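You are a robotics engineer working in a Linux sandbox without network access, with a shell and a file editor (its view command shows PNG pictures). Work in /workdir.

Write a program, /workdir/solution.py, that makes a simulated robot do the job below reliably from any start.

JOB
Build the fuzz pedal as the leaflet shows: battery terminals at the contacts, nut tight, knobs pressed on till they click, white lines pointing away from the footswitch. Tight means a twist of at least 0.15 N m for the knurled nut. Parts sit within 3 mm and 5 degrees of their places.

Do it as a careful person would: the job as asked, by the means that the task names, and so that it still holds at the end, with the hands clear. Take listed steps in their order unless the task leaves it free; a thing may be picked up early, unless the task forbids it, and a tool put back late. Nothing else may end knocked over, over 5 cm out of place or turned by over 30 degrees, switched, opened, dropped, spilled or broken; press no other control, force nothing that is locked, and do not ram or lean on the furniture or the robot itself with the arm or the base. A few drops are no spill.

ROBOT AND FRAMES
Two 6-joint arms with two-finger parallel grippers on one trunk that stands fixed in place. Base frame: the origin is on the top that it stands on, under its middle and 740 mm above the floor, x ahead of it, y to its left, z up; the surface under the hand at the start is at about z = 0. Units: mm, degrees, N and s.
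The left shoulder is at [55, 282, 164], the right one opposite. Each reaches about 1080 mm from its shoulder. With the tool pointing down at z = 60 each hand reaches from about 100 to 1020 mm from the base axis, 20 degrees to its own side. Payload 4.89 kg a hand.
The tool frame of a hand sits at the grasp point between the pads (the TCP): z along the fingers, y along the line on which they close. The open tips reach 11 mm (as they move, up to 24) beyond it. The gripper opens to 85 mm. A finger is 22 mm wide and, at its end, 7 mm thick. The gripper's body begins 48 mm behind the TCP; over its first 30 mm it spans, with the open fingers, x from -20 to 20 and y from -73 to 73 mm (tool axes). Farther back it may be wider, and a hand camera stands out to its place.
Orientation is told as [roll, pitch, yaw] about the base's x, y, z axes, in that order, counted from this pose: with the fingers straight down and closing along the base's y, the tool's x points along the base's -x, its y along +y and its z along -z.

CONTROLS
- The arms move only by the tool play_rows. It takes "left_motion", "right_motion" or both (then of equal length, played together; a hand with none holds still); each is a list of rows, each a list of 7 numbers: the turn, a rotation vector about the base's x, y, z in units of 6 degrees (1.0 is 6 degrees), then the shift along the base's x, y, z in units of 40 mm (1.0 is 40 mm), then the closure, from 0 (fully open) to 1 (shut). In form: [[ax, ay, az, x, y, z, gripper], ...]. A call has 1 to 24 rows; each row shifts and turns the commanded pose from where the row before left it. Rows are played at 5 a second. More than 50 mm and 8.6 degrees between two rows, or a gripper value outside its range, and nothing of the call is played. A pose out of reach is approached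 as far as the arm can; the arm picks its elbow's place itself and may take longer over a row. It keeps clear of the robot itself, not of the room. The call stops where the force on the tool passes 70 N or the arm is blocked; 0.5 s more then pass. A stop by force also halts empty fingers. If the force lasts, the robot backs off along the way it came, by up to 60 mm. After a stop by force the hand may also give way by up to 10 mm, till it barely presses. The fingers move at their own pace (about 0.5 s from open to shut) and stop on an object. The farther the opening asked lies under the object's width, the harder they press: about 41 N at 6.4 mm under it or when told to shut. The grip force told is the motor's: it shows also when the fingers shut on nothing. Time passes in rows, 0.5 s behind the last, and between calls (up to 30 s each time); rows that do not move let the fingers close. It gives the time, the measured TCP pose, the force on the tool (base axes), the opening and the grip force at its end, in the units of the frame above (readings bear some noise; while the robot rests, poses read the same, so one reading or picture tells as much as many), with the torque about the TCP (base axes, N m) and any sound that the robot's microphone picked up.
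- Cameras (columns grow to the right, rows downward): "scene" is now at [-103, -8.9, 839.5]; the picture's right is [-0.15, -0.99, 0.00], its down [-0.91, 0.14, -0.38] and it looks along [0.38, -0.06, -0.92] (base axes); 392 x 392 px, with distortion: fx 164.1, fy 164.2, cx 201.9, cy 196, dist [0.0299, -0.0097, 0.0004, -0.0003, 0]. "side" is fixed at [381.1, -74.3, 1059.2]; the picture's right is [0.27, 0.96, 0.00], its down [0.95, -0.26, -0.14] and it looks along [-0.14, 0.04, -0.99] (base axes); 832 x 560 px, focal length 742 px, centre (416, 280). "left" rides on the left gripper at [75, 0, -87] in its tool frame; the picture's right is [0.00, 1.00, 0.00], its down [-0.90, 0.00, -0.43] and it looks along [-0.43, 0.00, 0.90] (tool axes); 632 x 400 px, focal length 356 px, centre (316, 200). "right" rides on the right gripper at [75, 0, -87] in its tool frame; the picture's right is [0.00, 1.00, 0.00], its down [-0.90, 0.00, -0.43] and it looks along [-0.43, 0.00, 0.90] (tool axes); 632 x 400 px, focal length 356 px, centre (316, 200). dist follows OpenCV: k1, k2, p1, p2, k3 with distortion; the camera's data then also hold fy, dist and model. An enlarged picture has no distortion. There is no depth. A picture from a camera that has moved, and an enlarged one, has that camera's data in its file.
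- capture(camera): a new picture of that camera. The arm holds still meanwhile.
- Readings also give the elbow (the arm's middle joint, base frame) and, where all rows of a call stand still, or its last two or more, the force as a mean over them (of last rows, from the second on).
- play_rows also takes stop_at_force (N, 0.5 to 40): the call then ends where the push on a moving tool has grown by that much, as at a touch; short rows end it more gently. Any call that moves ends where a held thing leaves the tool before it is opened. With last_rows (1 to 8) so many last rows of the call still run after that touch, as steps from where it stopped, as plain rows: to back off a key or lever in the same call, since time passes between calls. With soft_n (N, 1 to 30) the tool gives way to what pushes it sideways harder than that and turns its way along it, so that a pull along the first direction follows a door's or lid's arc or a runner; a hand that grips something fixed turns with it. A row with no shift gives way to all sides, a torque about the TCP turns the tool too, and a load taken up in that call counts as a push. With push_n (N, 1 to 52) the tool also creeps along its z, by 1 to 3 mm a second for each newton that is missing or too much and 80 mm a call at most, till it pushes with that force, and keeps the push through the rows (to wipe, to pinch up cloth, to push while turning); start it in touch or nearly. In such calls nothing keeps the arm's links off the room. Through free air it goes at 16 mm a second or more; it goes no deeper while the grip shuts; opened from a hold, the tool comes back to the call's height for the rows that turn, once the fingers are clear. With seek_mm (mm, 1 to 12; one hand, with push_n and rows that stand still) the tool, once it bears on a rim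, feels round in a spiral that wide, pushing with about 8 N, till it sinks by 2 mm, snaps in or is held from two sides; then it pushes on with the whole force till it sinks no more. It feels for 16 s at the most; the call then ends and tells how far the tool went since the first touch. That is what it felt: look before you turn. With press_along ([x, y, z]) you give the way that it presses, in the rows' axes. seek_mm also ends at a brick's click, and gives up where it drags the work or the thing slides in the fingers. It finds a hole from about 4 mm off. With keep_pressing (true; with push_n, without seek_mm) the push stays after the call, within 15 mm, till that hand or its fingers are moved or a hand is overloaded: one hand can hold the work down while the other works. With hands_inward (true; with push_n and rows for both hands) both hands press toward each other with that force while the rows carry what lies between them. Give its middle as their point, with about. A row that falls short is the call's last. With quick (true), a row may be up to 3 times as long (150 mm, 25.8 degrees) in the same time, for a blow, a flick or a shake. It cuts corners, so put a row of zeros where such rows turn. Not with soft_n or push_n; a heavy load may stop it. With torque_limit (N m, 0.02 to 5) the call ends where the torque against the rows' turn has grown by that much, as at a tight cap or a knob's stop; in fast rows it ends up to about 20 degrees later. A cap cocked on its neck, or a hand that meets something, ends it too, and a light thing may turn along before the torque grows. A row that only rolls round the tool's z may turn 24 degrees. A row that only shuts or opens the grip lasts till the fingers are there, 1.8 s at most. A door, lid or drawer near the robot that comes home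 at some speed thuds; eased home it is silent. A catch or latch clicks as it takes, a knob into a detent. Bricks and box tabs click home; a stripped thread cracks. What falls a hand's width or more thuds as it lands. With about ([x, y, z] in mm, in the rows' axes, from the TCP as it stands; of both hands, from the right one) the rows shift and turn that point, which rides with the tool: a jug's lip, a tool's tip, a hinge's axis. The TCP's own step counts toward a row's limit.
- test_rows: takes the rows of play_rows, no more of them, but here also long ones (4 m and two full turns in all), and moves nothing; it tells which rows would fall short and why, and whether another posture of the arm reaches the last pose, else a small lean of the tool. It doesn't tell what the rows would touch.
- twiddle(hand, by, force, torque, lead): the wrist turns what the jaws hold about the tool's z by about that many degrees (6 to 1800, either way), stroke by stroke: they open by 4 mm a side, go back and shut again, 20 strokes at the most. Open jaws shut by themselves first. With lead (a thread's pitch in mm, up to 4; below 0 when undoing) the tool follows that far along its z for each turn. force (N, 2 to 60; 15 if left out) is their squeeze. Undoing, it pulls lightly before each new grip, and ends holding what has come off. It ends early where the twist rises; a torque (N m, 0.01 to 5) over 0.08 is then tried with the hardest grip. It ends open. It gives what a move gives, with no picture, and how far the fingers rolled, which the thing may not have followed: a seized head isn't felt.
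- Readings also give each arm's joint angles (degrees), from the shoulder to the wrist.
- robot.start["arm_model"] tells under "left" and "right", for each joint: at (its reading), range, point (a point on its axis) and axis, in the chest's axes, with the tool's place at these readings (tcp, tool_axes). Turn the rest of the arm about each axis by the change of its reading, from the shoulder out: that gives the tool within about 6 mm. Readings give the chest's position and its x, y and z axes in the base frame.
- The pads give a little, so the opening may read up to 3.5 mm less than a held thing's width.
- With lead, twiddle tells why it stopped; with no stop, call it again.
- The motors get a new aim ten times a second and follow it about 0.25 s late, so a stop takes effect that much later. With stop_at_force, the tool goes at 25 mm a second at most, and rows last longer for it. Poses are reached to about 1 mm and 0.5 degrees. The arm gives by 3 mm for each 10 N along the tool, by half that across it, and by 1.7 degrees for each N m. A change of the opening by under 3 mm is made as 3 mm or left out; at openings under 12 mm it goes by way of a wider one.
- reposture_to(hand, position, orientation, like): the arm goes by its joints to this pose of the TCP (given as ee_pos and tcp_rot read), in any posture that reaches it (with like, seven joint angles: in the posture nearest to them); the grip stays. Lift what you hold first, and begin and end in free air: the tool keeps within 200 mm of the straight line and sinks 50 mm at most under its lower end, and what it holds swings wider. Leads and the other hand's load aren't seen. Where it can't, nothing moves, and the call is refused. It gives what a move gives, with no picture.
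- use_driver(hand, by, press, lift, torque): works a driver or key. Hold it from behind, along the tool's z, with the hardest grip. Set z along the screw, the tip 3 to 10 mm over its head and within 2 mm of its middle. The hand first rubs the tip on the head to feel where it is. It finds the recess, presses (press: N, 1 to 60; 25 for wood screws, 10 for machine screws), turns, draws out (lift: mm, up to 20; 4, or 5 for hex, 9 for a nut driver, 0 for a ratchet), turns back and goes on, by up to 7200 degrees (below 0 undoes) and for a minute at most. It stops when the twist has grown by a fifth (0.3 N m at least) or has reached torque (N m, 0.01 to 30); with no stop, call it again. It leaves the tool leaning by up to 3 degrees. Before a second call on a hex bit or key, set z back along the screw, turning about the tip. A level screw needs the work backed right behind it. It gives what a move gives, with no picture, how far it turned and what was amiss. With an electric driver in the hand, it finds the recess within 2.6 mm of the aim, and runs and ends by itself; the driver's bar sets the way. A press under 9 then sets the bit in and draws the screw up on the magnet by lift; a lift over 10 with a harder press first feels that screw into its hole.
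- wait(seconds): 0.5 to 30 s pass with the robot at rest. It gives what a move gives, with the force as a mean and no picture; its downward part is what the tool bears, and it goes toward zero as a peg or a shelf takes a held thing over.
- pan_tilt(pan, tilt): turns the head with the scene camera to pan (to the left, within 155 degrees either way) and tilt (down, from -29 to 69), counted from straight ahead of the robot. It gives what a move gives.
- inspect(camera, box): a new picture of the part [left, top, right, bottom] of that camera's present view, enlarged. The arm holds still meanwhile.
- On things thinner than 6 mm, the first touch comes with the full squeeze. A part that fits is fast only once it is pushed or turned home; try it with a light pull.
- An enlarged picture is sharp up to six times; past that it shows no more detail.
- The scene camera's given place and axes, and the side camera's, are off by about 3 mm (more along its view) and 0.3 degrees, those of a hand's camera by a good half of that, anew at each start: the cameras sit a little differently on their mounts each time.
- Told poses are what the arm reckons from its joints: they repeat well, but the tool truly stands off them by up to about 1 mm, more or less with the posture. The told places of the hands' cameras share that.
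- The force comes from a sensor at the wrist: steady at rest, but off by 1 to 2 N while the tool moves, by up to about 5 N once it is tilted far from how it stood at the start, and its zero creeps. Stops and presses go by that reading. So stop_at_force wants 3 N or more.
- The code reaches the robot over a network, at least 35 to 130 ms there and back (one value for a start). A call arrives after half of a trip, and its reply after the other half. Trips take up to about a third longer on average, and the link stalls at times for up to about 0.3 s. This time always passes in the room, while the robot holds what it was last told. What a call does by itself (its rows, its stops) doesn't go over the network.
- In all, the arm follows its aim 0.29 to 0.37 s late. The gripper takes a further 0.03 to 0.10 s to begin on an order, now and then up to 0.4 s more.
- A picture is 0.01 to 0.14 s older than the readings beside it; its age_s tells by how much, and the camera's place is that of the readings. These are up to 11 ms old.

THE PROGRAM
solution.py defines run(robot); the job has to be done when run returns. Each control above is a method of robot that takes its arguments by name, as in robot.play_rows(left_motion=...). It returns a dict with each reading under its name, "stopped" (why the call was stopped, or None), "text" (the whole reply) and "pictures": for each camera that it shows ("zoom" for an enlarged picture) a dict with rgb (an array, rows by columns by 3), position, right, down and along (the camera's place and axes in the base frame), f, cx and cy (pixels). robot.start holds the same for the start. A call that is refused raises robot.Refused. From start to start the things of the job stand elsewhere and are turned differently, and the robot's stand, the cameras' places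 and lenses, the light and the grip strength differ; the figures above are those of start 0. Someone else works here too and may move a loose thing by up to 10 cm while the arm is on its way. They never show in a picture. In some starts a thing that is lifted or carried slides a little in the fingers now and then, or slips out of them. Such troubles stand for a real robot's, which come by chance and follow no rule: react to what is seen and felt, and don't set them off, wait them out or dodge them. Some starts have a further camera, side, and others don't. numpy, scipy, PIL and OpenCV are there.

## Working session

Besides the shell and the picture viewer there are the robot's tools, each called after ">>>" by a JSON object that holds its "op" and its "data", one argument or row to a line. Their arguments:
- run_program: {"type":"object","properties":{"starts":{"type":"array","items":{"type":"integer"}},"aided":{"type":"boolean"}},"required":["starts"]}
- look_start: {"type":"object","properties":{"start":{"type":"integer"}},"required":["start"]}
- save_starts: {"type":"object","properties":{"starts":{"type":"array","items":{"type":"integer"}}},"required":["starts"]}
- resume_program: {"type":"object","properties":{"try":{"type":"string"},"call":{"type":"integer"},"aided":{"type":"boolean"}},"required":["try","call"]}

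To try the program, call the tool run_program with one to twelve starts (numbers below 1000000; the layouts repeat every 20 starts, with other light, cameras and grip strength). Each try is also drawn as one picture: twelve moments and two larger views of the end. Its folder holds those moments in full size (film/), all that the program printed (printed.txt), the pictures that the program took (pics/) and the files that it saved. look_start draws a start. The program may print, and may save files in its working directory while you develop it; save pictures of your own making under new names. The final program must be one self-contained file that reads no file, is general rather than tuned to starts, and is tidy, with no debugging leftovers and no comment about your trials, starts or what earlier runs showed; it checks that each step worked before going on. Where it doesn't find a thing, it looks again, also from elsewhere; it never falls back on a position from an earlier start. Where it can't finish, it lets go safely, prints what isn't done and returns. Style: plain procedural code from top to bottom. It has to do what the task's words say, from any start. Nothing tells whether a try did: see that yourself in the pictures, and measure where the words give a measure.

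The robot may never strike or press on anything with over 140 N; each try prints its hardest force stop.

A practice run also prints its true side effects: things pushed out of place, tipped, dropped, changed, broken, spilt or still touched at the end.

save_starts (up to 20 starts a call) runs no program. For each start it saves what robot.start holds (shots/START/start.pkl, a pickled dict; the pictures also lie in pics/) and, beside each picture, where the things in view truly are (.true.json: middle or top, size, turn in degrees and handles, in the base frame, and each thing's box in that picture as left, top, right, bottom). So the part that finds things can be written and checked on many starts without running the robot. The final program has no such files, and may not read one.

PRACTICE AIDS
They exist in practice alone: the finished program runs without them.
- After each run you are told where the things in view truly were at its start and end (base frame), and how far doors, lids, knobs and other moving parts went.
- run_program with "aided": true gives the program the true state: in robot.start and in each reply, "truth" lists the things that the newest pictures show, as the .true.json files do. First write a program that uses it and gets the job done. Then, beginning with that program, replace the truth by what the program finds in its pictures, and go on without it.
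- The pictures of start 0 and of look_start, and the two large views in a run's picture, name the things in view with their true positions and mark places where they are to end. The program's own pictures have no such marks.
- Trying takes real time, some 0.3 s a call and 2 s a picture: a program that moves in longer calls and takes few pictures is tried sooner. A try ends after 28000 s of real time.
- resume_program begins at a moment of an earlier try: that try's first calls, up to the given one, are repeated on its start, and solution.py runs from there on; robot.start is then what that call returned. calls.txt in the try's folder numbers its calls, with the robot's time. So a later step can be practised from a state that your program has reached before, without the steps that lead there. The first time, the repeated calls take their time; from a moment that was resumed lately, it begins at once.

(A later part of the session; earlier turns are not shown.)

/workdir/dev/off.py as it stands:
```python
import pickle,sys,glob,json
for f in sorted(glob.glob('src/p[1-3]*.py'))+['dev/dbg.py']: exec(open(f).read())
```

```bash
cd /workdir && cat src/p5_task.py dev/trace.py
```

```text
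# ---------------------------------------------------------------------------------------------
# Picking up and putting down
# ---------------------------------------------------------------------------------------------

# The ways to take each part: the tool's pose in the part's frame, the part's width there, and how much worse that way is.
GRIPS = {
    "chassis": [(tool_pose((0, SWITCH_Y, 42), yaw), 20, 0) for yaw in (0, 90, 180, -90)],
    "battery": [(tool_pose((0, 1.8, 27.5), yaw), 26.5, 0) for yaw in (90, -90)]
               + [(tool_pose((0, 0, 31.5), yaw), 51, 6) for yaw in (0, 180)],
    "board": [(tool_pose((0, 17, 35.5), yaw), 36, 0) for yaw in (90, -90)]
             + [(tool_pose((7.5 * s, 2, 35.5), yaw - 26.57 * s), 39.5, 3) for s in (-1, 1) for yaw in (0, 180)],
    "shell": [(tool_pose((0, y, 31), yaw), 58, abs(y) / 6) for y in (0, -20, 20) for yaw in (90, -90)],
    "nut": [(tool_pose((0, 0, 25.2), yaw), 23.5, 0) for yaw in range(0, 360, 20)],
    "knob": [(tool_pose((0, 0, 30.2), yaw), 17, 0) for yaw in range(0, 360, 15)],
}
HOVER = 70.0


def backed(tool, distance):
    return tool @ frame((0, 0, -distance))


def plans(part, goal):
    """The ways to bring the part to that pose, the best first: hand, grip, the part's width and the jaws' opening."""
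    found = []
    for hand in SIDE:
        for grip, width, worse in GRIPS[part["name"]]:
            pick, place = part["pose"] @ grip, goal @ grip
            arm_place, bench_place = room(hand, [place, raised(place, 25), raised(place, HOVER)], width + 6, without=part)
            if arm_place < 0 or bench_place < 0:
                continue
            for play_mm in (20, 12, 6):
                arm_pick, bench_pick = room(hand, [pick, backed(pick, 25), backed(pick, HOVER)], width + play_mm, without=part)
                if arm_pick < -30 or (arm_pick >= 0 and bench_pick > 3):
                    break
            if arm_pick >= 0 and bench_pick > -3:
                roll = max(abs(posture(hand, tool)["roll"]) for tool in (pick, place))
                merit = (min(arm_pick, arm_place, 30) / 5 + 2 * min(bench_pick, 4) + min(bench_place, 4) + play_mm / 4
                         - worse - max(roll - 100, 0) / 20 - 6 * (hand != state["hand"]))
                found.append((merit, hand, grip, width, width + play_mm))
    return [plan[1:] for plan in sorted(found, key=lambda plan: -plan[0])]


def work_with(hand):
    """Makes that hand the working one: the other is folded away, and its camera is calibrated once."""
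    if hand != state["hand"]:
        set_width(state["hand"], OPEN)
        if not park(state["hand"]):
            return False
        state["hand"] = hand
    if state["lens"][hand] is LENS:
        set_width(hand, OPEN)
        return any(travel(hand, tool) and calibrate(hand) for tool in OVERVIEWS[::SIDE[hand]])
    return True


def holds(hand):
    return reading(hand, "width") > 8


def let_go(hand, opening):
    """Opens the jaws; what they held then lies where it is, or is lost if they were empty."""
    part, state["held"] = state["held"], None
    if part:
        part["pose"] = measured(hand) @ part["pose"] if holds(hand) else None
        state["parts"].append(part)
    set_width(hand, opening)


def pick_up(hand, part, grip, width, opening):
    """Takes the part, looking again on the way down, and measures how it sits in the hand."""
    planned = part["pose"]
    set_width(hand, opening)
    if not travel(hand, backed(planned @ grip, HOVER), then=[planned @ grip]) or not still_there(hand, part):
        return False
    if np.any(np.greater(gap(planned, part["pose"]), (6, 12))):
        return False
    aimed = part["pose"]
    down = (move(hand, backed(aimed @ grip, 45)) and move(hand, backed(aimed @ grip, 30), 5, stop_at_force=6)
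            and move(hand, aimed @ grip, 3, stop_at_force=6))
    if down and still_there(hand, part) and gap(aimed, part["pose"])[0] < 2.5:
        set_width(hand, 0)
        if abs(reading(hand, "width") - width) < 4.5:
            pose = examine(hand, part, [part["pose"]], leeway_of(part), grid(3, 1, LEVEL))
            if pose is not None:
                state["parts"] = [other for other in state["parts"] if other is not part]
                state["held"] = dict(part, pose=inv(measured(hand)) @ pose)
                return move(hand, raised(state["aim"][hand], 12), 4) or True
        set_width(hand, opening)
    move(hand, backed(state["aim"][hand], HOVER))
    return False


def check_hold(hand):
    """Whether the part is still in the hand. If it has slid in the fingers, its pose there is corrected."""
    part, tool = state["held"], measured(hand)
    if not holds(hand):
        return False
    poses = [tool @ frame(part["pose"][:3, 3], turn=(0, lean, 0)) @ frame(turn=turn_of(part["pose"])) for lean in (0, -4, 4, -8, 8)]
    pose = examine(hand, part, poses, (1, 1, 3, 2, 2, 3), grid(8, 1, [tool[:3, 0], tool[:3, 2]]))
    if pose is None:
        return False
    if np.any(np.greater(gap(tool @ part["pose"], pose), (1.0, 2.0))):
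        part["pose"] = inv(tool) @ pose
    return True


def push_down(hand, force, poses=None, **options):
    """Presses with that force, through the poses if any. Then the tool eases off till it barely touches."""
    done = play(hand, poses or [state["aim"][hand]] * 6, touching=True, push_n=force, **options)
    pressed = state["reading"]
    state["aim"][hand] = raised(measured(hand), -0.4 * max(reading(hand, "contact_force")[2], 0))
    play(hand, [raised(measured(hand), 0.3)], touching=True)
    return done, pressed


def rise(hand, height):
    """Lifts the tool off what it has touched."""
    play(hand, glide(hand, state["aim"][hand], raised(state["aim"][hand], height)), touching=True)
    state["aim"][hand] = measured(hand)


def free_spots():
    """Places on the bench that both hands reach, those with most room around them first."""
    spots = grid(90, 30, LEVEL) + (300, 0, 0)
    points = np.vstack([things(), state["leaflets"].data[::7]])
    spare = cKDTree(points[:, :2]).query(spots[:, :2])[0]
    return spots[np.argsort(-spare)][:4]


def put_down(hand, goal):
    """Sets the held part down on the bench at that pose."""
    tool = goal @ inv(state["held"]["pose"])
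    if not travel(hand, raised(tool, 20), then=[tool]):
        return False
    if holds(hand):
        move(hand, raised(tool, -3), 2, stop_at_force=4, touching=True)
    let_go(hand, min(reading(hand, "width") + 16, OPEN))
    rise(hand, HOVER)
    return True


def put_aside(hand):
    """Frees the hand by setting its part down at a free spot."""
    if not holds(hand):
        return let_go(hand, 50)
    yaw = yaw_of(measured(hand) @ state["held"]["pose"])
    for spot in free_spots():
        for turn in (0, 60, -60):
            if state["held"]:
                put_down(hand, frame(spot, yaw + turn))


def shift_part(part, yaw):
    """Brings a part to a free spot, turned as near to that yaw as a hand can."""
    for spot in free_spots():
        for turn in (0, 45, -45, 90, -90, 180):
            for hand, *grip in plans(part, frame(spot, yaw + turn))[:1]:
                if work_with(hand) and pick_up(hand, part, *grip) and not put_down(hand, frame(spot, yaw + turn)):
                    put_aside(hand)
                return


# ---------------------------------------------------------------------------------------------
# The pedal
# ---------------------------------------------------------------------------------------------

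STEPS = [("battery", (0, 19.0, 5.6)), ("board", (0, 21, 24.6)), ("shell", (0, 0, 5.6)), ("nut", (0, SWITCH_Y, 38.6)),
         *[("knob", (x, y + 21, 41.3)) for x, y in POTS]]

# How far above its seat a part is still clear of the pedal, and how far above it comes to rest before it is fastened.
HEIGHTS = {"battery": (14, 0), "board": (10, 0), "shell": (57, 0), "nut": (24, 5.3), "knob": (17, 0.8)}


def see_pedal(hand, tool):
    """Measures the pedal's pose with the hand turned as given, after finding it again if it has been moved."""
    for _ in range(3):
        for pedal in locate("chassis"):
            if travel(hand, vantage(hand, pedal, tool)) and still_there(hand, pedal):
                return pedal
    return None


def put_on(hand, seat):
    """Lowers the held part onto its seat and lets go of it there."""
    part = state["held"]
    clear, rest = HEIGHTS[part["name"]]
    for miss in ((0, 0), (0, 0), (1, 0), (-1, 0), (0, 1), (0, -1)):
        pedal = locate("chassis") and see_pedal(hand, locate("chassis")[0]["pose"] @ seat @ inv(part["pose"]))
        if not pedal or not check_hold(hand):
            return False
        goal = pedal["pose"] @ seat @ frame((*miss, 0))
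        tool = goal @ inv(part["pose"])
        if room(hand, [tool], reading(hand, "width"))[0] < -5 or not travel(hand, raised(tool, clear + 6), then=[tool]):
            return False
        if not check_hold(hand):
            return False
        tool = goal @ inv(part["pose"])
        move(hand, raised(tool, clear))
        move(hand, raised(tool, -4), 1.5, stop_at_force=4, touching=True)
        if not holds(hand):
            return False
        if measured(hand)[2, 3] - tool[2, 3] < rest + 2.5:
            if part["name"] in ("battery", "board", "shell"):
                push_down(hand, 10)
            let_go(hand, reading(hand, "width") + 8)
            rise(hand, 35)
            return True
        rise(hand, clear + 6)
    return False


def seen_seated(hand, part, seat):
    """How the part lies against that seat: its pose there, or None if it is not seen near it."""
    pedal = locate("chassis")[0]
    set_width(hand, OPEN)
    travel(hand, vantage(hand, pedal, state["aim"][hand]))
    whole = joined(pedal, part, seat)
    state["parts"] = [p for p in state["parts"] if p is not part and p is not pedal] + [whole]
    still_there(hand, whole)
    state["parts"][-1:] = pedal, part
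    pedal["pose"] = whole["pose"] if whole["pose"] is not None else pedal["pose"]
    part["pose"] = pedal["pose"] @ seat
    turns = range(0, 360, 8) if part["name"] == "knob" else [0]
    part["pose"] = examine(hand, part, [part["pose"] @ frame(yaw=yaw) for yaw in turns], (2, 2, 1.5, 2, 2, 5), grid(3, 1, np.eye(3)))
    return None if part["pose"] is None else inv(pedal["pose"] @ seat) @ part["pose"]


def joined(pedal, part, seat):
    """The pedal with that part on it."""
    offset = seat[:3, 3]
    solids = pedal["solids"]
    if part["name"] == "shell":
        solids = [s for s in solids if s["mid"][2] + s["half"][2] > 39]
    solids = solids + shifted(part["solids"], offset)
    colour, area, middle = part["patch"]
    patch = (colour, area, offset + middle) if area > 1000 else pedal["patch"]
    return dict(pedal, solids=solids, skin=skin(solids), patch=patch)


def free_turn(hand, place):
    """The first and last yaw of the widest clockwise turn that the hand can make above that place."""
    arm = posture(hand, tool_pose(place))
    best, run_of = [], []
    for yaw in np.arange(150, -151, -10) + (arm["heading"] if arm else 0):
        run_of = run_of + [yaw] if room(hand, [tool_pose(place, yaw), tool_pose(place + 30 * UP, yaw)], 18)[0] > 2 else []
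        best = max(best, run_of, key=len)
    return (best[0], max(best[-1], best[0] - 280)) if len(best) > 3 else None


def tighten(hand, nut, seat):
    """Screws the nut down and tight with the two fingertips pressed on its top, either side of the button.

    The push holds the pedal still, and lets the fingers twist harder than a grip on the nut's rim would.
    """
    pedal = locate("chassis")[0]
    seated = apply(pedal["pose"] @ seat, (0, 0, 9.2 + tip_reach(18)))
    sweep = free_turn(hand, seated)
    if sweep is None:
        return False
    first, last = sweep
    set_width(hand, 18)
    height, turned, down, twists = HEIGHTS["nut"][1], 0, False, []
    for stroke in range(int(3600 / (first - last)) + 8):
        if stroke % 3 == 0 or (down and not twists):
            if stroke:
                rise(hand, 25)
            nut["pose"] = None
            state["parts"] = [p for p in state["parts"] if p is not nut]
            pedal = see_pedal(hand, tool_pose(seated, first))
            state["parts"].append(nut)
            if pedal is None:
                return False
            nut["pose"] = raised(pedal["pose"] @ seat, height)
            seated = apply(pedal["pose"] @ seat, (0, 0, 9.2 + tip_reach(18)))
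            travel(hand, tool_pose(seated + 22 * UP, first))
            if not move(hand, tool_pose(seated + (height + 3) * UP, first), 3, stop_at_force=4):
                continue
        move(hand, tool_pose(seated + (height + 3) * UP, first))
        start = state["aim"][hand]
        idle = reading(hand, "ft_torque")[2]
        if down:
            push = min(32 + 8 * len(twists), 48)
            done, pressed = push_down(hand, push, [start] * 6 + [start @ frame(yaw=2 * k) for k in (*range(1, 16), 15, 15, 15)])
            twists.append(pressed[hand + "_ft_torque"][2] - idle - 0.003 * push if done else 0)
        else:
            angles = np.linspace(0, first - last, int((first - last) / 14.01) + 2)[1:]
            done, pressed = push_down(hand, 23, [start] * 4 + [start @ frame(yaw=a) for a in angles], torque_limit=0.1)
            height = pressed[hand + "_ee_pos"][2] - seated[2]
            down = not done and height < 1.8
        rise(hand, 4)
        if len(twists) >= 4 and max(twists) > 0.17:
            break
    rise(hand, 30)
    return max(twists, default=0) > 0.15


def press_on(hand, knob, seat):
    """Presses the knob down with the shut fingers till it clicks."""
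    top = apply(locate("chassis")[0]["pose"] @ seat, (0, 0, 16.5 + tip_reach(0)))
    above = tool_pose(top + 4 * UP, yaw_of(state["aim"][hand] @ DOWN))
    set_width(hand, 0)
    if travel(hand, raised(above, 20)) and move(hand, above, 3, stop_at_force=4):
        for force in (24, 32, 42):
            push_down(hand, force, [state["aim"][hand]] * 10)
            if state["clicked"]:
                break
    rise(hand, 30)
    return state["clicked"]


def sits(offset, name):
    """Whether a part's pose against its seat is good enough."""
    return (offset is not None and norm(offset[:2, 3]) < 2 and abs(offset[2, 3]) < 2.2 and tilt_of(offset) < 4
            and (name == "nut" or abs(yaw_of(offset)) < 3.2))


def install(name, seat):
    """Brings a part of that name onto its seat and fastens it. A try that fails is followed by a new look and another."""
    for _ in range(12):
        if any(part["pose"] is None and part.get("seen") for part in state["parts"]):
            survey(state["hand"])
        for part in state["parts"]:
            part["seen"] = part["pose"] is not None
        if not locate("chassis") or not locate(name) or not locate("chassis"):
            return False
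        pedal = locate("chassis")[0]
        ways = [(part, plan) for part in locate(name) for plan in plans(part, pedal["pose"] @ seat)[:1]]
        if not ways:
            shift_part(locate(name)[0], yaw_of(pedal["pose"]))
            continue
        part, (hand, *grip) = min(ways, key=lambda way: (way[1][0] != state["hand"], gap(way[0]["pose"], pedal["pose"])[0]))
        if not work_with(hand) or not pick_up(hand, part, *grip):
            continue
        part, state["clicked"] = state["held"], False
        if not put_on(hand, seat):
            put_aside(hand)
            if state["held"]:
                return False
            continue
        if not sits(seen_seated(hand, part, raised(seat, HEIGHTS[name][1])), name):
            continue
        if name in FASTENING and not (FASTENING[name](hand, part, seat) and sits(seen_seated(hand, part, seat), name)):
            return False
        pedal = locate("chassis")[0]
        state["parts"] = [joined(pedal, part, seat), *[p for p in state["parts"] if p is not part and p is not pedal]]
        return True
    return False


FASTENING = {"nut": tighten, "knob": press_on}


def begin(robot):
    """Lifts both hands clear of the leaflets, folds the right one away and surveys the bench with the left."""
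    state.update(robot=robot, reading=robot.start, optics=robot.start["pictures"], hand="right", held=None,
                 parts=[new_part(name) for name in (*PATCHES, "knob", "knob")], clutter=np.zeros((0, 3)),
                 leaflets=cKDTree([(2000, 0, 0)]), lens=dict.fromkeys(SIDE, LENS), width=dict.fromkeys(SIDE, OPEN))
    state["aim"] = {hand: measured(hand) for hand in SIDE}
    for hand, tool in list(state["aim"].items()):
        move(hand, raised(tool, max(0, 345 - tool[2, 3])))
    if not work_with("left"):
        return False
    survey("left")
    return True


def run(robot):
    done = 0
    if begin(robot):
        while done < len(STEPS) and install(STEPS[done][0], frame(STEPS[done][1])):
            done += 1
    travel(state["hand"], OVERVIEWS[2])
    print("The pedal is built." if done == len(STEPS) else "Not done: " + ", ".join(name for name, _ in STEPS[done:]) + ".")


# ---- dev tracing
import pickle, time, sys, traceback
np.set_printoptions(precision=2,suppress=True,linewidth=170)
NAMES={'pedal chassis':'chassis','block battery':'battery','circuit board':'board','pedal shell':'shell','knurled nut':'nut','pointer knob':'knob'}
TR=dict(f=open('trace.txt','w'),n=0,calls=0,depth=0,truth=None,fit=None)
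def ps(p): return 'None' if p is None else "(%.1f %.1f %.1f|%.1f t%.1f)"%(*p[:3,3],yaw_of(p),tilt_of(p))
def log(*a):
    TR['f'].write('%d %s%s\n'%(TR['calls'],' '*TR['depth'],' '.join(map(str,a)))); TR['f'].flush()
def overlay(view,solids,pose,tag,extra=None):
    TR['n']+=1
    im=np.clip((np.clip(view['tone']**2-4,0,255)/255)**.7*255,0,255).astype(np.uint8)
    if pose is not None:
        for u,v in pixels(view,outline(view,solids,pose)[0]): cv2.circle(im,(int(round(u*16)),int(round(v*16))),12,(0,255,255),-1,cv2.LINE_AA,4)
    cv2.putText(im,'%03d %s'%(TR['n'],tag),(4,16),0,.55,(255,255,0),1)
    cv2.imwrite('v%03d.jpg'%TR['n'],im[:,:,::-1])
    np.savez_compressed('v%03d.npz'%TR['n'],tone=np.clip(view['tone']*15.8,0,255).round().astype(np.uint8),meta=np.frombuffer(pickle.dumps((dict(view,tone=None),extra)),np.uint8))
    return 'v%03d'%TR['n']
_call=call
def call(control,**a):
    r=_call(control,**a); TR['calls']+=1
    if r.get('truth'): TR['truth']=r['truth']
    if control=='play_rows':
        h='left' if 'left_motion' in a else 'right'; opts={k:v for k,v in a.items() if 'motion' not in k}
        t=' | '.join(l for l in r['text'].split('\n') if l.startswith('heard'))
        if opts or r['stopped'] or t or len(a[h+'_motion'])==1 and not any(a[h+'_motion'][0][:6]):
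            log('.',h[0],len(a[h+'_motion']),*['%s=%s'%(k[:4],v) for k,v in opts.items()],ps(measured(h)@DOWN),'F',r[h+'_contact_force'],'Tz',r[h+'_ft_torque'][2],'w',r[h+'_width'],r[h+'_gripper_force'],('STOP '+str(r['stopped'])[:60]) if r['stopped'] else '',t)
    return r
_look=look
def look(hand,around=None):
    v=_look(hand,around); TR['view']=v
    if around is None: log('whole',overlay(v,None,None,'whole'))
    return v
_fit=fit
def fit(*a,**k):
    r=_fit(*a,**k); TR['fit']=r; return r
_search=search
def search(*a,**k):
    r=_search(*a,**k); TR['score']=r[0][0]; return r
def vs_truth(name,pose):
    T=[q for q in TR['truth'] or [] if NAMES.get(q['name'])==name]
    if not T or pose is None: return ''
    mid=apply(pose,(0,1.25*(name=='battery'),{'chassis':29,'battery':8.75,'board':14.6,'shell':16.5,'nut':4.5,'knob':8.25}[name]))
    q=min(T,key=lambda q:norm(q['centre']-mid)); return 'err %s %.1f tt%s'%((mid-q['centre']).round(1),wrap(yaw_of(pose)-q['yaw']),q['tilt'])
_lie=lie_of
def lie_of(view,part,place,reach):
    r=_lie(view,part,place,reach); log('lie',part['name'],'%.2f'%r[0],ps(r[1]),overlay(view,part['solids'],r[1],'lie %s %.2f'%(part['name'],r[0]),('lie',part,place,reach,on_bench())),vs_truth(part['name'],r[1])); return r
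_examine=examine
def examine(hand,part,poses,leeway,shifts=STILL):
    r=_examine(hand,part,poses,leeway,shifts); p,sh=TR['fit']
    log('exam',part['name'],'share %.2f score %.2f'%(sh,TR['score']),ps(p),'moved %.1f %.1f'%gap(p,poses[0]),'FAIL' if r is None else '',overlay(TR['view'],part['solids'],p,'%s %.2f %.2f'%(part['name'],sh,TR['score']),('exam',part,poses,leeway,shifts,on_bench())),vs_truth(part['name'],p)); return r
def brief(x):
    if isinstance(x,dict): return x.get('name','{}')
    if isinstance(x,np.ndarray): return ps(x if x[2,2]>0 else x@DOWN) if x.shape==(4,4) else str(x)
    if isinstance(x,list): return '[%d]'%len(x)
    return str(x)[:30]
def traced(name,quiet=False):
    f=globals()[name]
    def g(*a,**k):
        if not quiet: log('>',name,*map(brief,a),'t=%.0f'%state.get('reading',{}).get('clock',0)); TR['depth']+=1
        r=f(*a,**k)
        if not quiet: TR['depth']-=1
        if r is False or (not quiet and r is not None and r is not True): log('<',name,*(map(brief,a) if quiet else ()),'=',brief(r))
        return r
    globals()[name]=g
for n in 'install survey pick_up put_on put_aside shift_part put_down seen_seated tighten press_on'.split(): traced(n)
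for n in 'travel park calibrate check_hold work_with in_reach'.split(): traced(n,True)
FASTENING={"nut":tighten,"knob":press_on}
_run=run
def run(robot):
    t0=time.time()
    try: _run(robot)
    except Exception: traceback.print_exc(file=TR['f']); TR['f'].flush(); raise
    print('calls',TR['calls'],'clock %.0f cpu %.0f real %.0f'%(state['reading']['clock'],time.process_time(),time.time()-t0))
```

```bash
cd /workdir && cat dev/replay.py dev/data.py dev/mont.py; ls runs/023_start0 | head -20; cut -c1-190 runs/023_start0/trace.txt | head -150
```

```text
exec(open('dev/data.py').read())
import re
def rv(run,n):
    z=np.load('runs/%s/v%03d.npz'%(run,n)); view,extra=pickle.loads(z['meta'].tobytes()); view['tone']=z['tone'].astype(np.float32)/15.8; view['rgb']=np.clip(view['tone']**2-4,0,255)
    return view,extra
def exams(run,name=''):
    for l in open('runs/%s/trace.txt'%run):
        m=re.search(r'(exam|lie) (\w+) .*?\((\S+) (\S+) (\S+)\|(\S+) t(\S+)\).* v(\d+)( err \[(.*)\] (\S+) tt(\S+))?',l)
        if m and name in m[2]:
            p=np.array([float(m[i]) for i in (3,4,5,6,7)])
            t=None if not m[9] else np.r_[p[:3]-np.array(m[10].split(),float),p[3]-float(m[11]),float(m[12])]
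            yield int(m[8]),m[1],p,t
exec(open('dev/off.py').read())
import os,time
from PIL import Image
for f in sorted(glob.glob('src/p[4-9]*.py')): exec(open(f).read())
NOM=np.eye(4); NOM[:3,:3]=Rotation.from_matrix(np.c_[[0,1,0],[-0.902,0,-0.431],[-0.431,0,0.902]]).as_matrix(); NOM[:3,3]=75,0,-87
NAMES={'pedal chassis':'chassis','block battery':'battery','circuit board':'board','pedal shell':'shell','knurled nut':'nut','pointer knob':'knob'}
def retone(v):
    v['rgb']=v['rgb'].astype(np.float32); v['size']=np.array([632,400]); v['own']=[(finger_solids(85.2),v['tool'])]; v['tone']=cv2.GaussianBlur(np.sqrt(v['rgb']+4),(0,0),1.0); return v
def views_of(L):
    if L>=10: return [retone(pickle.load(open(f'runs/014_start{L+20}/sv{i}.pkl','rb'))) for i in range(4)]
    out=[]
    for f in sorted(glob.glob(f'runs/007_start{L+20}/pics/*_left.png'))[1:]:
        p=json.load(open(f[:-4]+'.json')); cam=np.eye(4); cam[:3,:3]=Rotation.from_matrix(np.c_[p['right'],p['down'],p['along']]).as_matrix(); cam[:3,3]=p['position']
        out.append(retone(dict(tool=cam@inv(NOM),camera=cam,width=85.2,f=p['f'],rgb=np.array(Image.open(f).convert('RGB')),centre=np.array([p['cx'],p['cy']])-.5)))
    return out
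def truth_of(L):
    out=[]
    for f in glob.glob(f'shots/{L}/pics/*.true.json'):
        for q in json.load(open(f))['things']:
            if isinstance(q,dict) and 'centre' in q and not any(o['name']==q['name'] and norm(np.subtract(o['centre'],q['centre']))<2 for o in out): out.append(q)
    return out
import sys
from PIL import Image
out=sys.argv[1]; n=int(sys.argv[2]); fs=sys.argv[3:]
ims=[Image.open(f) for f in fs]
w=max(i.width for i in ims); h=max(i.height for i in ims)
W=Image.new('RGB',(w*n,h*((len(ims)+n-1)//n)))
for i,im in enumerate(ims): W.paste(im,((i%n)*w,(i//n)*h))
if W.width>1900: W=W.resize((1900,int(W.height*1900/W.width)),Image.LANCZOS)
W.save(out)
calls.txt
film
film.png
pics
printed.txt
solution.py
trace.txt
v001.jpg
v001.npz
v002.jpg
v002.npz
v003.jpg
v003.npz
v004.jpg
v004.npz
v005.jpg
v005.npz
v006.jpg
v006.npz
v007.jpg
3 . r 1 (526.5 -305.3 345.1|0.0 t0.1) F [0.3, -0.1, -0.9] Tz 0.0 w 85.2 0.1  
10 > survey left t=11
13  whole v001
14  lie board 0.72 (383.5 73.5 0.9|-55.6 t0.2) v002 err [-0.4 -0.5  0.5] 0.4 tt0
15  lie battery 0.17 (421.1 170.6 0.0|82.5 t0.0) v003 err [192.8 -15.3  -0.2] -25.5 tt0
16  lie battery 0.33 (250.1 -97.2 0.0|-99.6 t0.0) v004 err [  24.3 -283.4   -0.2] 152.4 tt0
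17  lie nut 0.93 (403.2 169.8 -0.0|-0.0 t0.0) v005 err [-0.8 -1.2 -0.5] -60.0 tt0
18  lie knob 0.90 (318.0 -128.8 -0.0|-86.3 t0.0) v006 err [ 1.  -1.8  0.2] -3.3 tt0
21  whole v007
22  lie shell 0.94 (137.7 33.7 -0.4|-28.6 t0.3) v008 err [ 0.6 -0.3  0.1] 0.4 tt0
23  lie chassis 0.17 (242.1 434.9 -0.0|89.6 t0.1) v009 err [-35.  471.9  -0. ] 100.6 tt0
24  lie battery 0.79 (228.5 186.2 -0.1|108.0 t0.0) v010 err [ 0.3 -0.1 -0.4] 0.0 tt0
25  lie knob 0.33 (254.2 115.0 0.0|-91.2 t0.0) v011 err [-62.8 242.    0.3] -8.2 tt0
26  lie knob 0.28 (200.1 351.0 -0.0|34.3 t0.0) v012 err [-116.9  478.     0.2] 117.3 tt0
27  lie knob 0.24 (253.1 85.4 -0.0|80.9 t0.0) v013 err [-63.9 212.4   0.2] 163.9 tt0
30  whole v014
31  lie chassis 0.76 (275.8 -38.0 -0.8|-10.9 t0.1) v015 err [-1.2 -1.  -0.8] 0.1 tt0
32  lie knob 0.91 (209.3 -211.3 -0.0|68.7 t0.0) v016 err [-0.7 -1.3  0.2] 1.7 tt0
35  whole v017
36  lie knob 0.88 (107.7 -238.3 -0.0|44.2 t0.0) v018 err [-0.2 -0.3  0.2] 1.2 tt0
39  whole v019
42  whole v020
42 > install battery (0.0 19.0 5.6|0.0 t0.0) t=26
42  > pick_up left battery (0.0 1.8 27.5|-90.0 t0.0) 26.5 46.5 t=26
46   exam battery share 0.99 score 0.91 (228.0 186.0 -0.3|108.3 t0.0) moved 0.6 0.3  v021 err [-0.2 -0.4 -0.6] 0.3 tt0
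48   . l 3 stop=6 (226.1 185.4 57.2|18.4 t0.1) F [0.2, -0.3, -0.1] Tz 0.03 w 46.4 0.0  
49   . l 11 stop=6 (226.9 185.1 27.6|18.4 t0.1) F [-0.1, -0.5, 0.0] Tz 0.02 w 46.4 0.1  
50   exam battery share 0.89 score 0.69 (228.6 186.4 -0.7|108.0 t0.1) moved 0.8 0.3  v022 err [ 0.4  0.  -0.9] 0.0 tt0
52   exam battery share 0.95 score 0.79 (228.9 185.6 -0.9|108.8 t0.2) moved 0.9 0.7  v023 err [ 0.8  0.2 -1.1] 0.8 tt0
53  > put_on left (0.0 19.0 5.6|0.0 t0.0) t=40
56   exam chassis share 0.86 score 0.82 (275.8 -36.9 -0.9|-10.8 t0.1) moved 1.1 0.0  v024 err [-1.2  0.1 -0.9] 0.2 tt0
57   exam battery share 0.98 score 0.73 (309.3 -72.5 106.1|-11.2 t1.0) moved 0.5 0.7  v025 err [-0.3 -0.2 -1.1] -0.2 tt1
60   exam battery share 0.98 score 0.52 (280.0 -17.7 25.2|-11.1 t0.4) moved 0.4 0.4  v026 err [-0.7 -0.5 -0. ] -0.1 tt0
62   . l 12 stop=4 (280.6 -15.7 33.8|-101.2 t0.1) F [-0.1, -0.6, 0.8] Tz 0.03 w 26.4 40.7 STOP stopped in row 12 (left hand): the force on the tool changed 
63   . l 6 push=10 (280.7 -16.0 33.6|-101.2 t0.1) F [0.6, 0.8, 10.4] Tz 0.04 w 26.4 41.1  
66  > seen_seated left battery (0.0 19.0 5.6|0.0 t0.0) t=55
70   exam chassis share 0.79 score 0.82 (275.4 -36.5 -0.8|-10.5 t0.0) moved 0.5 0.4  v027 err [-0.6  0.5 -0.8] 0.5 tt0
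71   exam battery share 0.98 score 0.90 (278.4 -17.7 5.3|-10.9 t1.4) moved 0.7 1.5  v028 err [-1.2  0.7 -1. ] 0.1 tt0
71  < seen_seated = (-0.5 -0.0 0.5|-0.4 t1.5)
71 > install board (0.0 21.0 24.6|0.0 t0.0) t=58
71  > pick_up left board (0.0 17.0 35.5|90.0 t0.0) 36 56 t=58
75   exam board share 0.95 score 0.63 (383.8 73.4 0.2|-55.7 t0.6) moved 0.8 0.6  v029 err [-0.1 -0.5 -0.2] 0.3 tt0
77   . l 4 stop=6 (398.7 83.8 65.0|34.4 t0.6) F [0.1, -0.3, -0.2] Tz 0.0 w 56.0 0.0  
78   . l 10 stop=6 (398.8 83.9 34.9|34.4 t0.6) F [0.0, -0.6, 0.2] Tz 0.0 w 56.0 0.2  
79   exam board share 0.94 score 0.66 (384.0 73.7 -0.3|-55.6 t0.5) moved 0.6 0.2  v030 err [ 0.1 -0.1 -0.7] 0.4 tt0
81   exam board share 0.97 score 0.71 (384.1 73.5 -0.4|-55.6 t0.7) moved 0.3 0.2  v031 err [ 0.2 -0.4 -0.8] 0.4 tt0
82  > put_on left (0.0 21.0 24.6|0.0 t0.0) t=72
85   exam chassis share 0.74 score 0.64 (276.3 -37.2 -0.9|-10.6 t0.1) moved 1.2 0.2  v032 err [ 0.3 -0.3 -0.9] 0.4 tt0
86   exam board share 0.94 score 0.72 (355.0 -43.4 98.5|-10.9 t0.5) moved 0.6 0.3  v033 err [ 0.   0.4 -0.9] 0.1 tt1
89   exam board share 0.93 score 0.73 (280.1 -16.1 39.8|-10.4 t0.4) moved 0.3 0.2  v034 err [ 0.1 -0.2 -0.6] 0.6 tt1
91   . l 10 stop=4 (283.6 0.9 60.3|79.1 t0.4) F [0.1, -0.1, -0.3] Tz 0.03 w 36.0 40.5 STOP stopped in row 9 (left hand): the force on the tool changed  
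92   . l 6 push=10 (283.7 0.8 60.1|79.1 t0.3) F [-1.8, 2.4, 10.6] Tz 0.03 w 36.0 41.0  
95  > seen_seated left board (0.0 21.0 24.6|0.0 t0.0) t=86
99   exam chassis share 0.90 score 0.70 (276.6 -36.8 -0.9|-10.8 t0.1) moved 0.6 0.1  v035 err [ 0.6  0.2 -0.9] 0.2 tt0
100   exam board share 0.94 score 0.67 (280.4 -16.4 24.3|-10.8 t0.7) moved 0.7 0.8  v036 err [ 0.4  0.8 -1.1] 0.2 tt0
100  < seen_seated = (-0.1 -0.2 0.6|-0.1 t0.8)
100 > install shell (0.0 0.0 5.6|0.0 t0.0) t=89
100  > pick_up left shell (0.0 20.0 31.0|-90.0 t0.0) 58 78 t=89
105   exam shell share 0.92 score 0.94 (136.7 34.6 -0.8|-28.6 t0.3) moved 1.4 0.1  v037 err [-0.3  0.6 -0.3] 0.4 tt0
107   . l 3 stop=6 (146.0 51.5 60.2|-118.4 t0.1) F [0.0, -0.3, -0.2] Tz 0.02 w 78.4 0.1  
108   . l 10 stop=6 (146.2 51.3 30.7|-118.4 t0.1) F [0.2, -0.3, 0.1] Tz 0.0 w 78.4 0.0  
109   exam shell share 0.95 score 0.91 (136.9 34.1 -1.1|-28.6 t0.2) moved 0.7 0.1  v038 err [-0.1  0.  -0.6] 0.4 tt0
111   exam shell share 0.94 score 0.95 (136.5 34.1 -1.1|-28.5 t0.2) moved 0.4 0.1  v039 err [-0.5  0.1 -0.6] 0.5 tt0
112  > put_on left (0.0 0.0 5.6|0.0 t0.0) t=106
115   exam chassis share 0.89 score 0.73 (275.8 -36.9 -0.7|-10.7 t0.2) moved 0.9 0.2  v040 err [-0.2  0.  -0.7] 0.3 tt0
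116   exam shell share 0.98 score 0.95 (268.3 -81.3 102.7|-10.8 t0.4) moved 0.3 0.5  v041 err [ 0.3 -0.2 -0.8] 0.2 tt0
119   exam shell share 0.94 score 0.91 (276.4 -37.4 68.1|-10.9 t0.8) moved 0.3 0.5  v042 err [ 0.2 -0.3 -1.4] 0.1 tt0
121   . l 24 stop=4 (278.9 -17.9 57.7|-101.0 t0.1) F [0.1, -0.7, -1.2] Tz 0.01 w 58.0 40.2  
122   . l 17 stop=4 (279.2 -17.9 36.8|-101.0 t0.0) F [-0.1, -0.6, 0.0] Tz 0.01 w 58.0 40.3 STOP stopped in row 16 (left hand): the force on the tool changed 
123   . l 6 push=10 (279.5 -18.1 36.7|-101.0 t0.1) F [-0.4, 0.0, 6.0] Tz -0.08 w 58.0 40.4  
126  > seen_seated left shell (0.0 0.0 5.6|0.0 t0.0) t=127
130   exam chassis share 0.88 score 0.85 (275.3 -37.0 -0.6|-10.9 t0.3) moved 0.5 0.3  v043 err [-0.5 -0.1 -0.6] 0.1 tt0
131   exam shell share 0.95 score 0.92 (275.3 -37.0 5.1|-10.9 t0.1) moved 0.1 0.3  v044 err [-0.7 -0.  -0.4] 0.1 tt0
131  < seen_seated = (-0.0 0.0 0.1|0.0 t0.3)
131 > install nut (0.0 -38.0 38.6|0.0 t0.0) t=130
131  > pick_up left nut (0.0 0.0 25.2|0.0 t0.0) 23.5 43.5 t=130
135   exam nut share 0.96 score 0.93 (403.4 170.1 -0.1|-0.0 t0.0) moved 0.4 0.0  v045 err [-0.6 -0.9 -0.6] -60.0 tt0
137   . l 3 stop=6 (403.6 170.2 55.4|0.0 t0.2) F [-0.1, -0.2, 0.0] Tz 0.01 w 43.9 0.0  
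138   . l 11 stop=6 (403.1 170.3 25.4|0.0 t0.2) F [0.1, -0.3, -0.3] Tz 0.03 w 43.9 0.0  
139   exam nut share 0.96 score 0.93 (403.8 170.2 -0.2|-0.0 t0.0) moved 0.4 0.0  v046 err [-0.2 -0.8 -0.7] -60.0 tt0
141   exam nut share 0.96 score 0.90 (404.1 170.0 -0.3|-0.0 t0.1) moved 0.3 0.0  v047 err [ 0.1 -0.  -0.8] -60.0 tt1
142  > put_on left (0.0 -38.0 38.6|0.0 t0.0) t=143
145   exam chassis share 0.89 score 0.78 (275.5 -37.4 -0.6|-10.7 t0.3) moved 0.4 0.2  v048 err [-0.4 -0.4 -0.6] 0.3 tt0
146   exam nut share 0.93 score 0.81 (278.1 -37.7 106.5|-10.7 t4.8) moved 4.0 5.2  v049 err [ 1.7 -0.7 -3.1] -59.7 tt1
149   exam nut share 0.90 score 0.91 (268.9 -75.0 67.5|-10.7 t0.9) moved 1.1 0.4  v050 err [ 2. -1. -5.] -59.7 tt6
151   . l 19 stop=4 (267.6 -74.0 83.6|-10.8 t4.8) F [1.2, -0.3, -0.1] Tz 0.01 w 24.1 40.5 STOP stopped in row 8 (left hand): the force on the tool changed  
155   exam chassis share 0.87 score 0.77 (275.6 -37.8 -0.6|-10.9 t0.2) moved 0.4 0.1  v051 err [-0.3 -0.7 -0.6] 0.1 tt0
156   exam nut share 0.89 score 0.72 (302.2 -43.3 105.6|-10.7 t1.2) moved 0.3 1.6  v052 err [ 2.1 -0.3 -4.9] -59.7 tt5
159   exam nut share 0.90 score 0.89 (269.7 -75.4 67.0|-10.7 t2.4) moved 1.8 2.7  v053 err [ 3.5 -0.4 -5.5] -59.7 tt5
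161   . l 19 stop=4 (267.9 -74.9 84.3|-10.8 t7.3) F [-0.1, -0.6, 0.5] Tz 0.02 w 24.1 40.7 STOP stopped in row 9 (left hand): the force on the tool changed  
165   exam chassis share 0.86 score 0.74 (275.4 -37.6 -0.7|-10.8 t0.1) moved 0.2 0.1  v054 err [-0.5 -0.6 -0.7] 0.2 tt0
166   exam nut share 0.91 score 0.74 (300.0 -43.3 105.7|-11.0 t2.4) moved 2.4 2.2  v055 err [ 2.2 -0.3 -3.8] -60.0 tt8
169   exam nut share 0.90 score 0.90 (269.5 -75.1 67.4|-11.0 t0.5) moved 0.7 0.4  v056 err [ 2.5 -0.1 -5.1] -60.0 tt5
171   . l 19 stop=4 (268.6 -74.7 82.3|-11.1 t5.2) F [0.2, -0.2, -0.7] Tz 0.0 w 24.1 40.8 STOP stopped in row 9 (left hand): the force on the tool changed  
175   exam chassis share 0.86 score 0.78 (275.8 -37.7 -0.5|-11.0 t0.1) moved 0.4 0.2  v057 err [-0.1 -0.7 -0.5] -0.0 tt0
176   exam nut share 0.88 score 0.73 (301.3 -42.8 105.2|-10.5 t0.9) moved 0.6 1.1  v058 err [ 2.2 -0.8 -4.3] -60.5 tt5
179   exam nut share 0.65 score 0.88 (271.6 -76.2 63.1|-11.0 t7.5) moved 6.7 7.3  v059 err [ 6.  -1.1 -9.5] -60.0 tt5
181   . l 19 stop=4 (266.4 -74.0 85.1|-11.1 t12.1) F [0.8, -0.1, 0.7] Tz 0.04 w 24.1 40.8 STOP stopped in row 10 (left hand): the force on the tool changed 
185   exam chassis share 0.83 score 0.75 (275.4 -37.7 -0.5|-11.0 t0.1) moved 0.4 0.1  v060 err [-0.5 -0.8 -0.5] -0.0 tt0
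186   exam nut share 0.90 score 0.78 (297.7 -42.6 104.8|-11.0 t6.4) moved 5.8 6.0  v061 err [ 2.2 -0.7 -4.7] -61.0 tt13
189   exam nut share 0.92 score 0.90 (269.1 -75.3 67.5|-11.0 t0.9) moved 0.7 0.6  v062 err [ 3.2 -1.3 -5. ] -60.0 tt7
191   . l 19 stop=4 (267.3 -73.7 84.2|-11.1 t6.5) F [0.4, -0.6, 0.3] Tz 0.03 w 24.1 41.0 STOP stopped in row 7 (left hand): the force on the tool changed  
195   exam chassis share 0.85 score 0.80 (275.4 -37.6 -0.4|-11.0 t0.0) moved 0.2 0.1  v063 err [-0.6 -0.6 -0.4] 0.0 tt0
196   exam nut share 0.86 score 0.75 (301.2 -43.3 104.5|-10.9 t0.8) moved 0.5 1.1  v064 err [ 2.2 -0.3 -5. ] -59.9 tt7
199   exam nut share 0.90 score 0.91 (268.1 -75.7 67.1|-11.0 t0.6) moved 0.7 0.7  v065 err [ 3.1 -0.8 -5.4] -60.0 tt6
201   . l 19 stop=4 (266.7 -75.5 84.0|-11.1 t6.0) F [0.6, -0.4, 0.6] Tz 0.0 w 24.1 40.4 STOP stopped in row 7 (left hand): the force on the tool changed  
202  < put_on = False
202  > put_aside left t=188
202   > put_down left (390.0 -60.0 0.0|-11.0 t0.0) t=188
205    . l 12 stop=4 (389.2 -59.9 27.4|-10.7 t6.5) F [0.6, -0.4, -0.3] Tz 0.03 w 24.1 41.0  
207  > pick_up left nut (0.0 0.0 25.2|-60.0 t0.0) 23.5 43.5 t=196
211   exam nut share 0.98 score 0.93 (386.6 -60.2 -2.3|-10.6 t0.2) moved 3.6 0.0  v066 err [-0.4 -0.2 -2.8] -59.6 tt0
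213   . l 4 stop=6 (386.7 -60.3 52.4|-70.7 t0.5) F [0.0, -0.2, -0.1] Tz 0.01 w 43.6 0.3  
214   . l 10 stop=6 (386.9 -60.6 22.5|-70.7 t0.0) F [0.1, -0.6, 0.0] Tz 0.02 w 43.6 0.0  
215   exam nut share 0.79 score 0.93 (387.1 -61.0 -2.2|-10.6 t0.2) moved 1.0 0.0  v067 err [ 0.1 -1.  -2.7] -59.6 tt0
217   exam nut share 0.91 score 0.91 (386.8 -60.5 -2.2|-10.6 t0.2) moved 0.6 0.0  v068 err [-0.2 -1.5 -2.7] -59.6 tt0
218  > put_on left (0.0 -38.0 38.6|0.0 t0.0) t=209
221   exam chassis share 0.79 score 0.90 (275.0 -37.2 -0.5|-11.0 t0.1) moved 0.6 0.1  v069 err [-1.  -0.2 -0.5] 0.0 tt0
222   exam nut share 0.84 score 0.54 (283.4 -63.1 107.2|-11.1 t5.2) moved 2.1 5.2  v070 err [ 0.3 -2.7 -3.3] -60.1 tt0
225   exam nut share 0.82 score 0.85 (268.2 -74.7 67.2|-11.1 t2.0) moved 1.3 2.1  v071 err [ 1.1 -2.6 -4.3] -60.1 tt6
227   . l 19 stop=4 (268.2 -75.3 82.7|-71.2 t7.5) F [0.3, -1.3, 0.7] Tz 0.03 w 24.1 39.1 STOP stopped in row 8 (left hand): the force on the tool changed  
231   exam chassis share 0.75 score 0.91 (275.4 -37.4 -0.5|-11.0 t0.1) moved 0.4 0.0  v072 err [-0.6 -0.4 -0.5] 0.0 tt0
232   exam nut share 0.80 score 0.54 (282.6 -60.2 105.6|-11.1 t1.2) moved 0.8 1.3  v073 err [ 0.5 -3.2 -4.9] -60.1 tt8
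235   exam nut share 0.90 score 0.85 (268.2 -74.2 68.3|-10.7 t1.8) moved 1.0 1.9  v074 err [ 0.3 -2.3 -4.2] -59.7 tt8
237   . l 19 stop=4 (268.2 -75.0 83.0|-70.7 t7.4) F [0.2, -0.9, 0.8] Tz 0.02 w 24.1 38.8 STOP stopped in row 8 (left hand): the force on the tool changed  
241   exam chassis share 0.71 score 0.90 (275.5 -37.3 -0.6|-11.0 t0.1) moved 0.2 0.0  v075 err [-0.4 -0.3 -0.6] 0.0 tt0
242   exam nut share 0.79 score 0.57 (283.3 -60.3 105.9|-11.1 t0.9) moved 0.8 1.3  v076 err [ 1.3 -3.2 -5.6] -60.1 tt8
245   exam nut share 0.90 score 0.84 (268.8 -74.4 69.0|-11.1 t1.8) moved 0.9 1.9  v077 err [ 0.9 -2.5 -4.5] -60.1 tt7
247   . l 19 stop=4 (270.1 -76.0 73.4|-71.2 t7.4) F [0.4, -1.4, 0.9] Tz 0.03 w 24.1 38.4 STOP stopped in row 14 (left hand): the force on the tool changed 
249  > seen_seated left nut (0.0 -38.0 43.9|0.0 t0.0) t=232
253   exam chassis share 0.86 score 0.92 (275.3 -37.1 -0.9|-10.9 t0.4) moved 0.4 0.3  v078 err [-0.5 -0.  -0.9] 0.1 tt0
254   exam nut share 0.91 score 0.89 (268.5 -72.8 45.3|-10.9 t0.1) moved 2.6 0.3  v079 err [-0.5  1.2  0.8] -58.9 tt0
254  < seen_seated = (-0.1 1.5 2.2|0.0 t0.3)
254  > tighten left nut (0.0 -38.0 38.6|0.0 t0.0) t=234
258   exam chassis share 0.64 score 0.56 (275.9 -36.8 -0.7|-11.0 t0.4) moved 0.7 0.2  v080 err [ 0.1  0.2 -0.7] -0.0 tt0
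261   . l 5 stop=4 (269.0 -74.0 80.1|97.4 t0.1) F [0.3, -0.6, -0.3] Tz 0.04 w 17.9 0.1  
263   . l 24 push=23 torq=0.1 (269.2 -74.4 76.8|177.6 t0.2) F [-3.4, 7.7, 23.1] Tz 0.04 w 15.2 4.7  
264   . l 1 (269.2 -74.1 77.7|177.6 t0.2) F [-0.2, -0.4, -0.5] Tz 0.01 w 17.9 0.0 STOP stopped in row 1 (left hand): the held thing left the tool;  
268   . l 24 push=23 torq=0.1 (269.0 -75.2 75.6|177.1 t0.1) F [-4.6, 2.3, 22.3] Tz 0.04 w 18.5 2.0  
273   . l 24 push=23 torq=0.1 (268.9 -75.3 74.9|177.6 t0.1) F [-4.7, 2.7, 22.8] Tz 0.03 w 18.5 2.0  
280   exam chassis share 0.69 score 0.56 (276.6 -37.5 -0.6|-11.0 t0.4) moved 1.0 0.1  v081 err [-0.2  0.4 -0.6] 0.0 tt0
283   . l 6 stop=4 (270.2 -74.6 78.5|97.0 t0.2) F [-0.1, -0.4, -0.1] Tz 0.02 w 17.9 0.0  
285   . l 24 push=23 torq=0.1 (269.1 -75.9 74.2|177.4 t0.3) F [-5.2, -0.5, 21.5] Tz 0.04 w 18.5 2.2  
290   . l 24 push=23 torq=0.1 (270.2 -75.3 73.5|177.6 t0.1) F [-4.6, 3.0, 22.4] Tz 0.03 w 17.9 2.0  
295   . l 24 push=23 torq=0.1 (269.9 -75.4 72.8|177.1 t0.2) F [-4.3, 1.9, 22.4] Tz 0.04 w 17.9 1.4  
302   exam chassis share 0.68 score 0.53 (277.2 -38.6 -0.7|-10.7 t0.3) moved 1.2 0.3  v082 err [ 0.4 -0.6 -0.7] 0.3 tt0
305   . l 6 stop=4 (270.3 -76.3 75.4|97.2 t0.1) F [0.3, -0.6, -0.1] Tz 0.01 w 17.6 0.0  
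307   . l 24 push=23 torq=0.1 (270.3 -76.6 71.9|177.4 t0.3) F [-6.8, 5.3, 23.5] Tz 0.04 w 18.5 3.0  
312   . l 24 push=23 torq=0.1 (271.2 -76.7 71.5|-121.3 t0.1) F [0.3, -1.8, 1.3] Tz 0.02 w 17.6 0.1 STOP stopped in row 22 (left hand): the torque grew by the amount 
319   exam chassis share 0.68 score 0.54 (277.8 -38.9 -0.7|-10.5 t0.3) moved 0.6 0.2  v083 err [-0.1  0.  -0.7] -0.5 tt0
```

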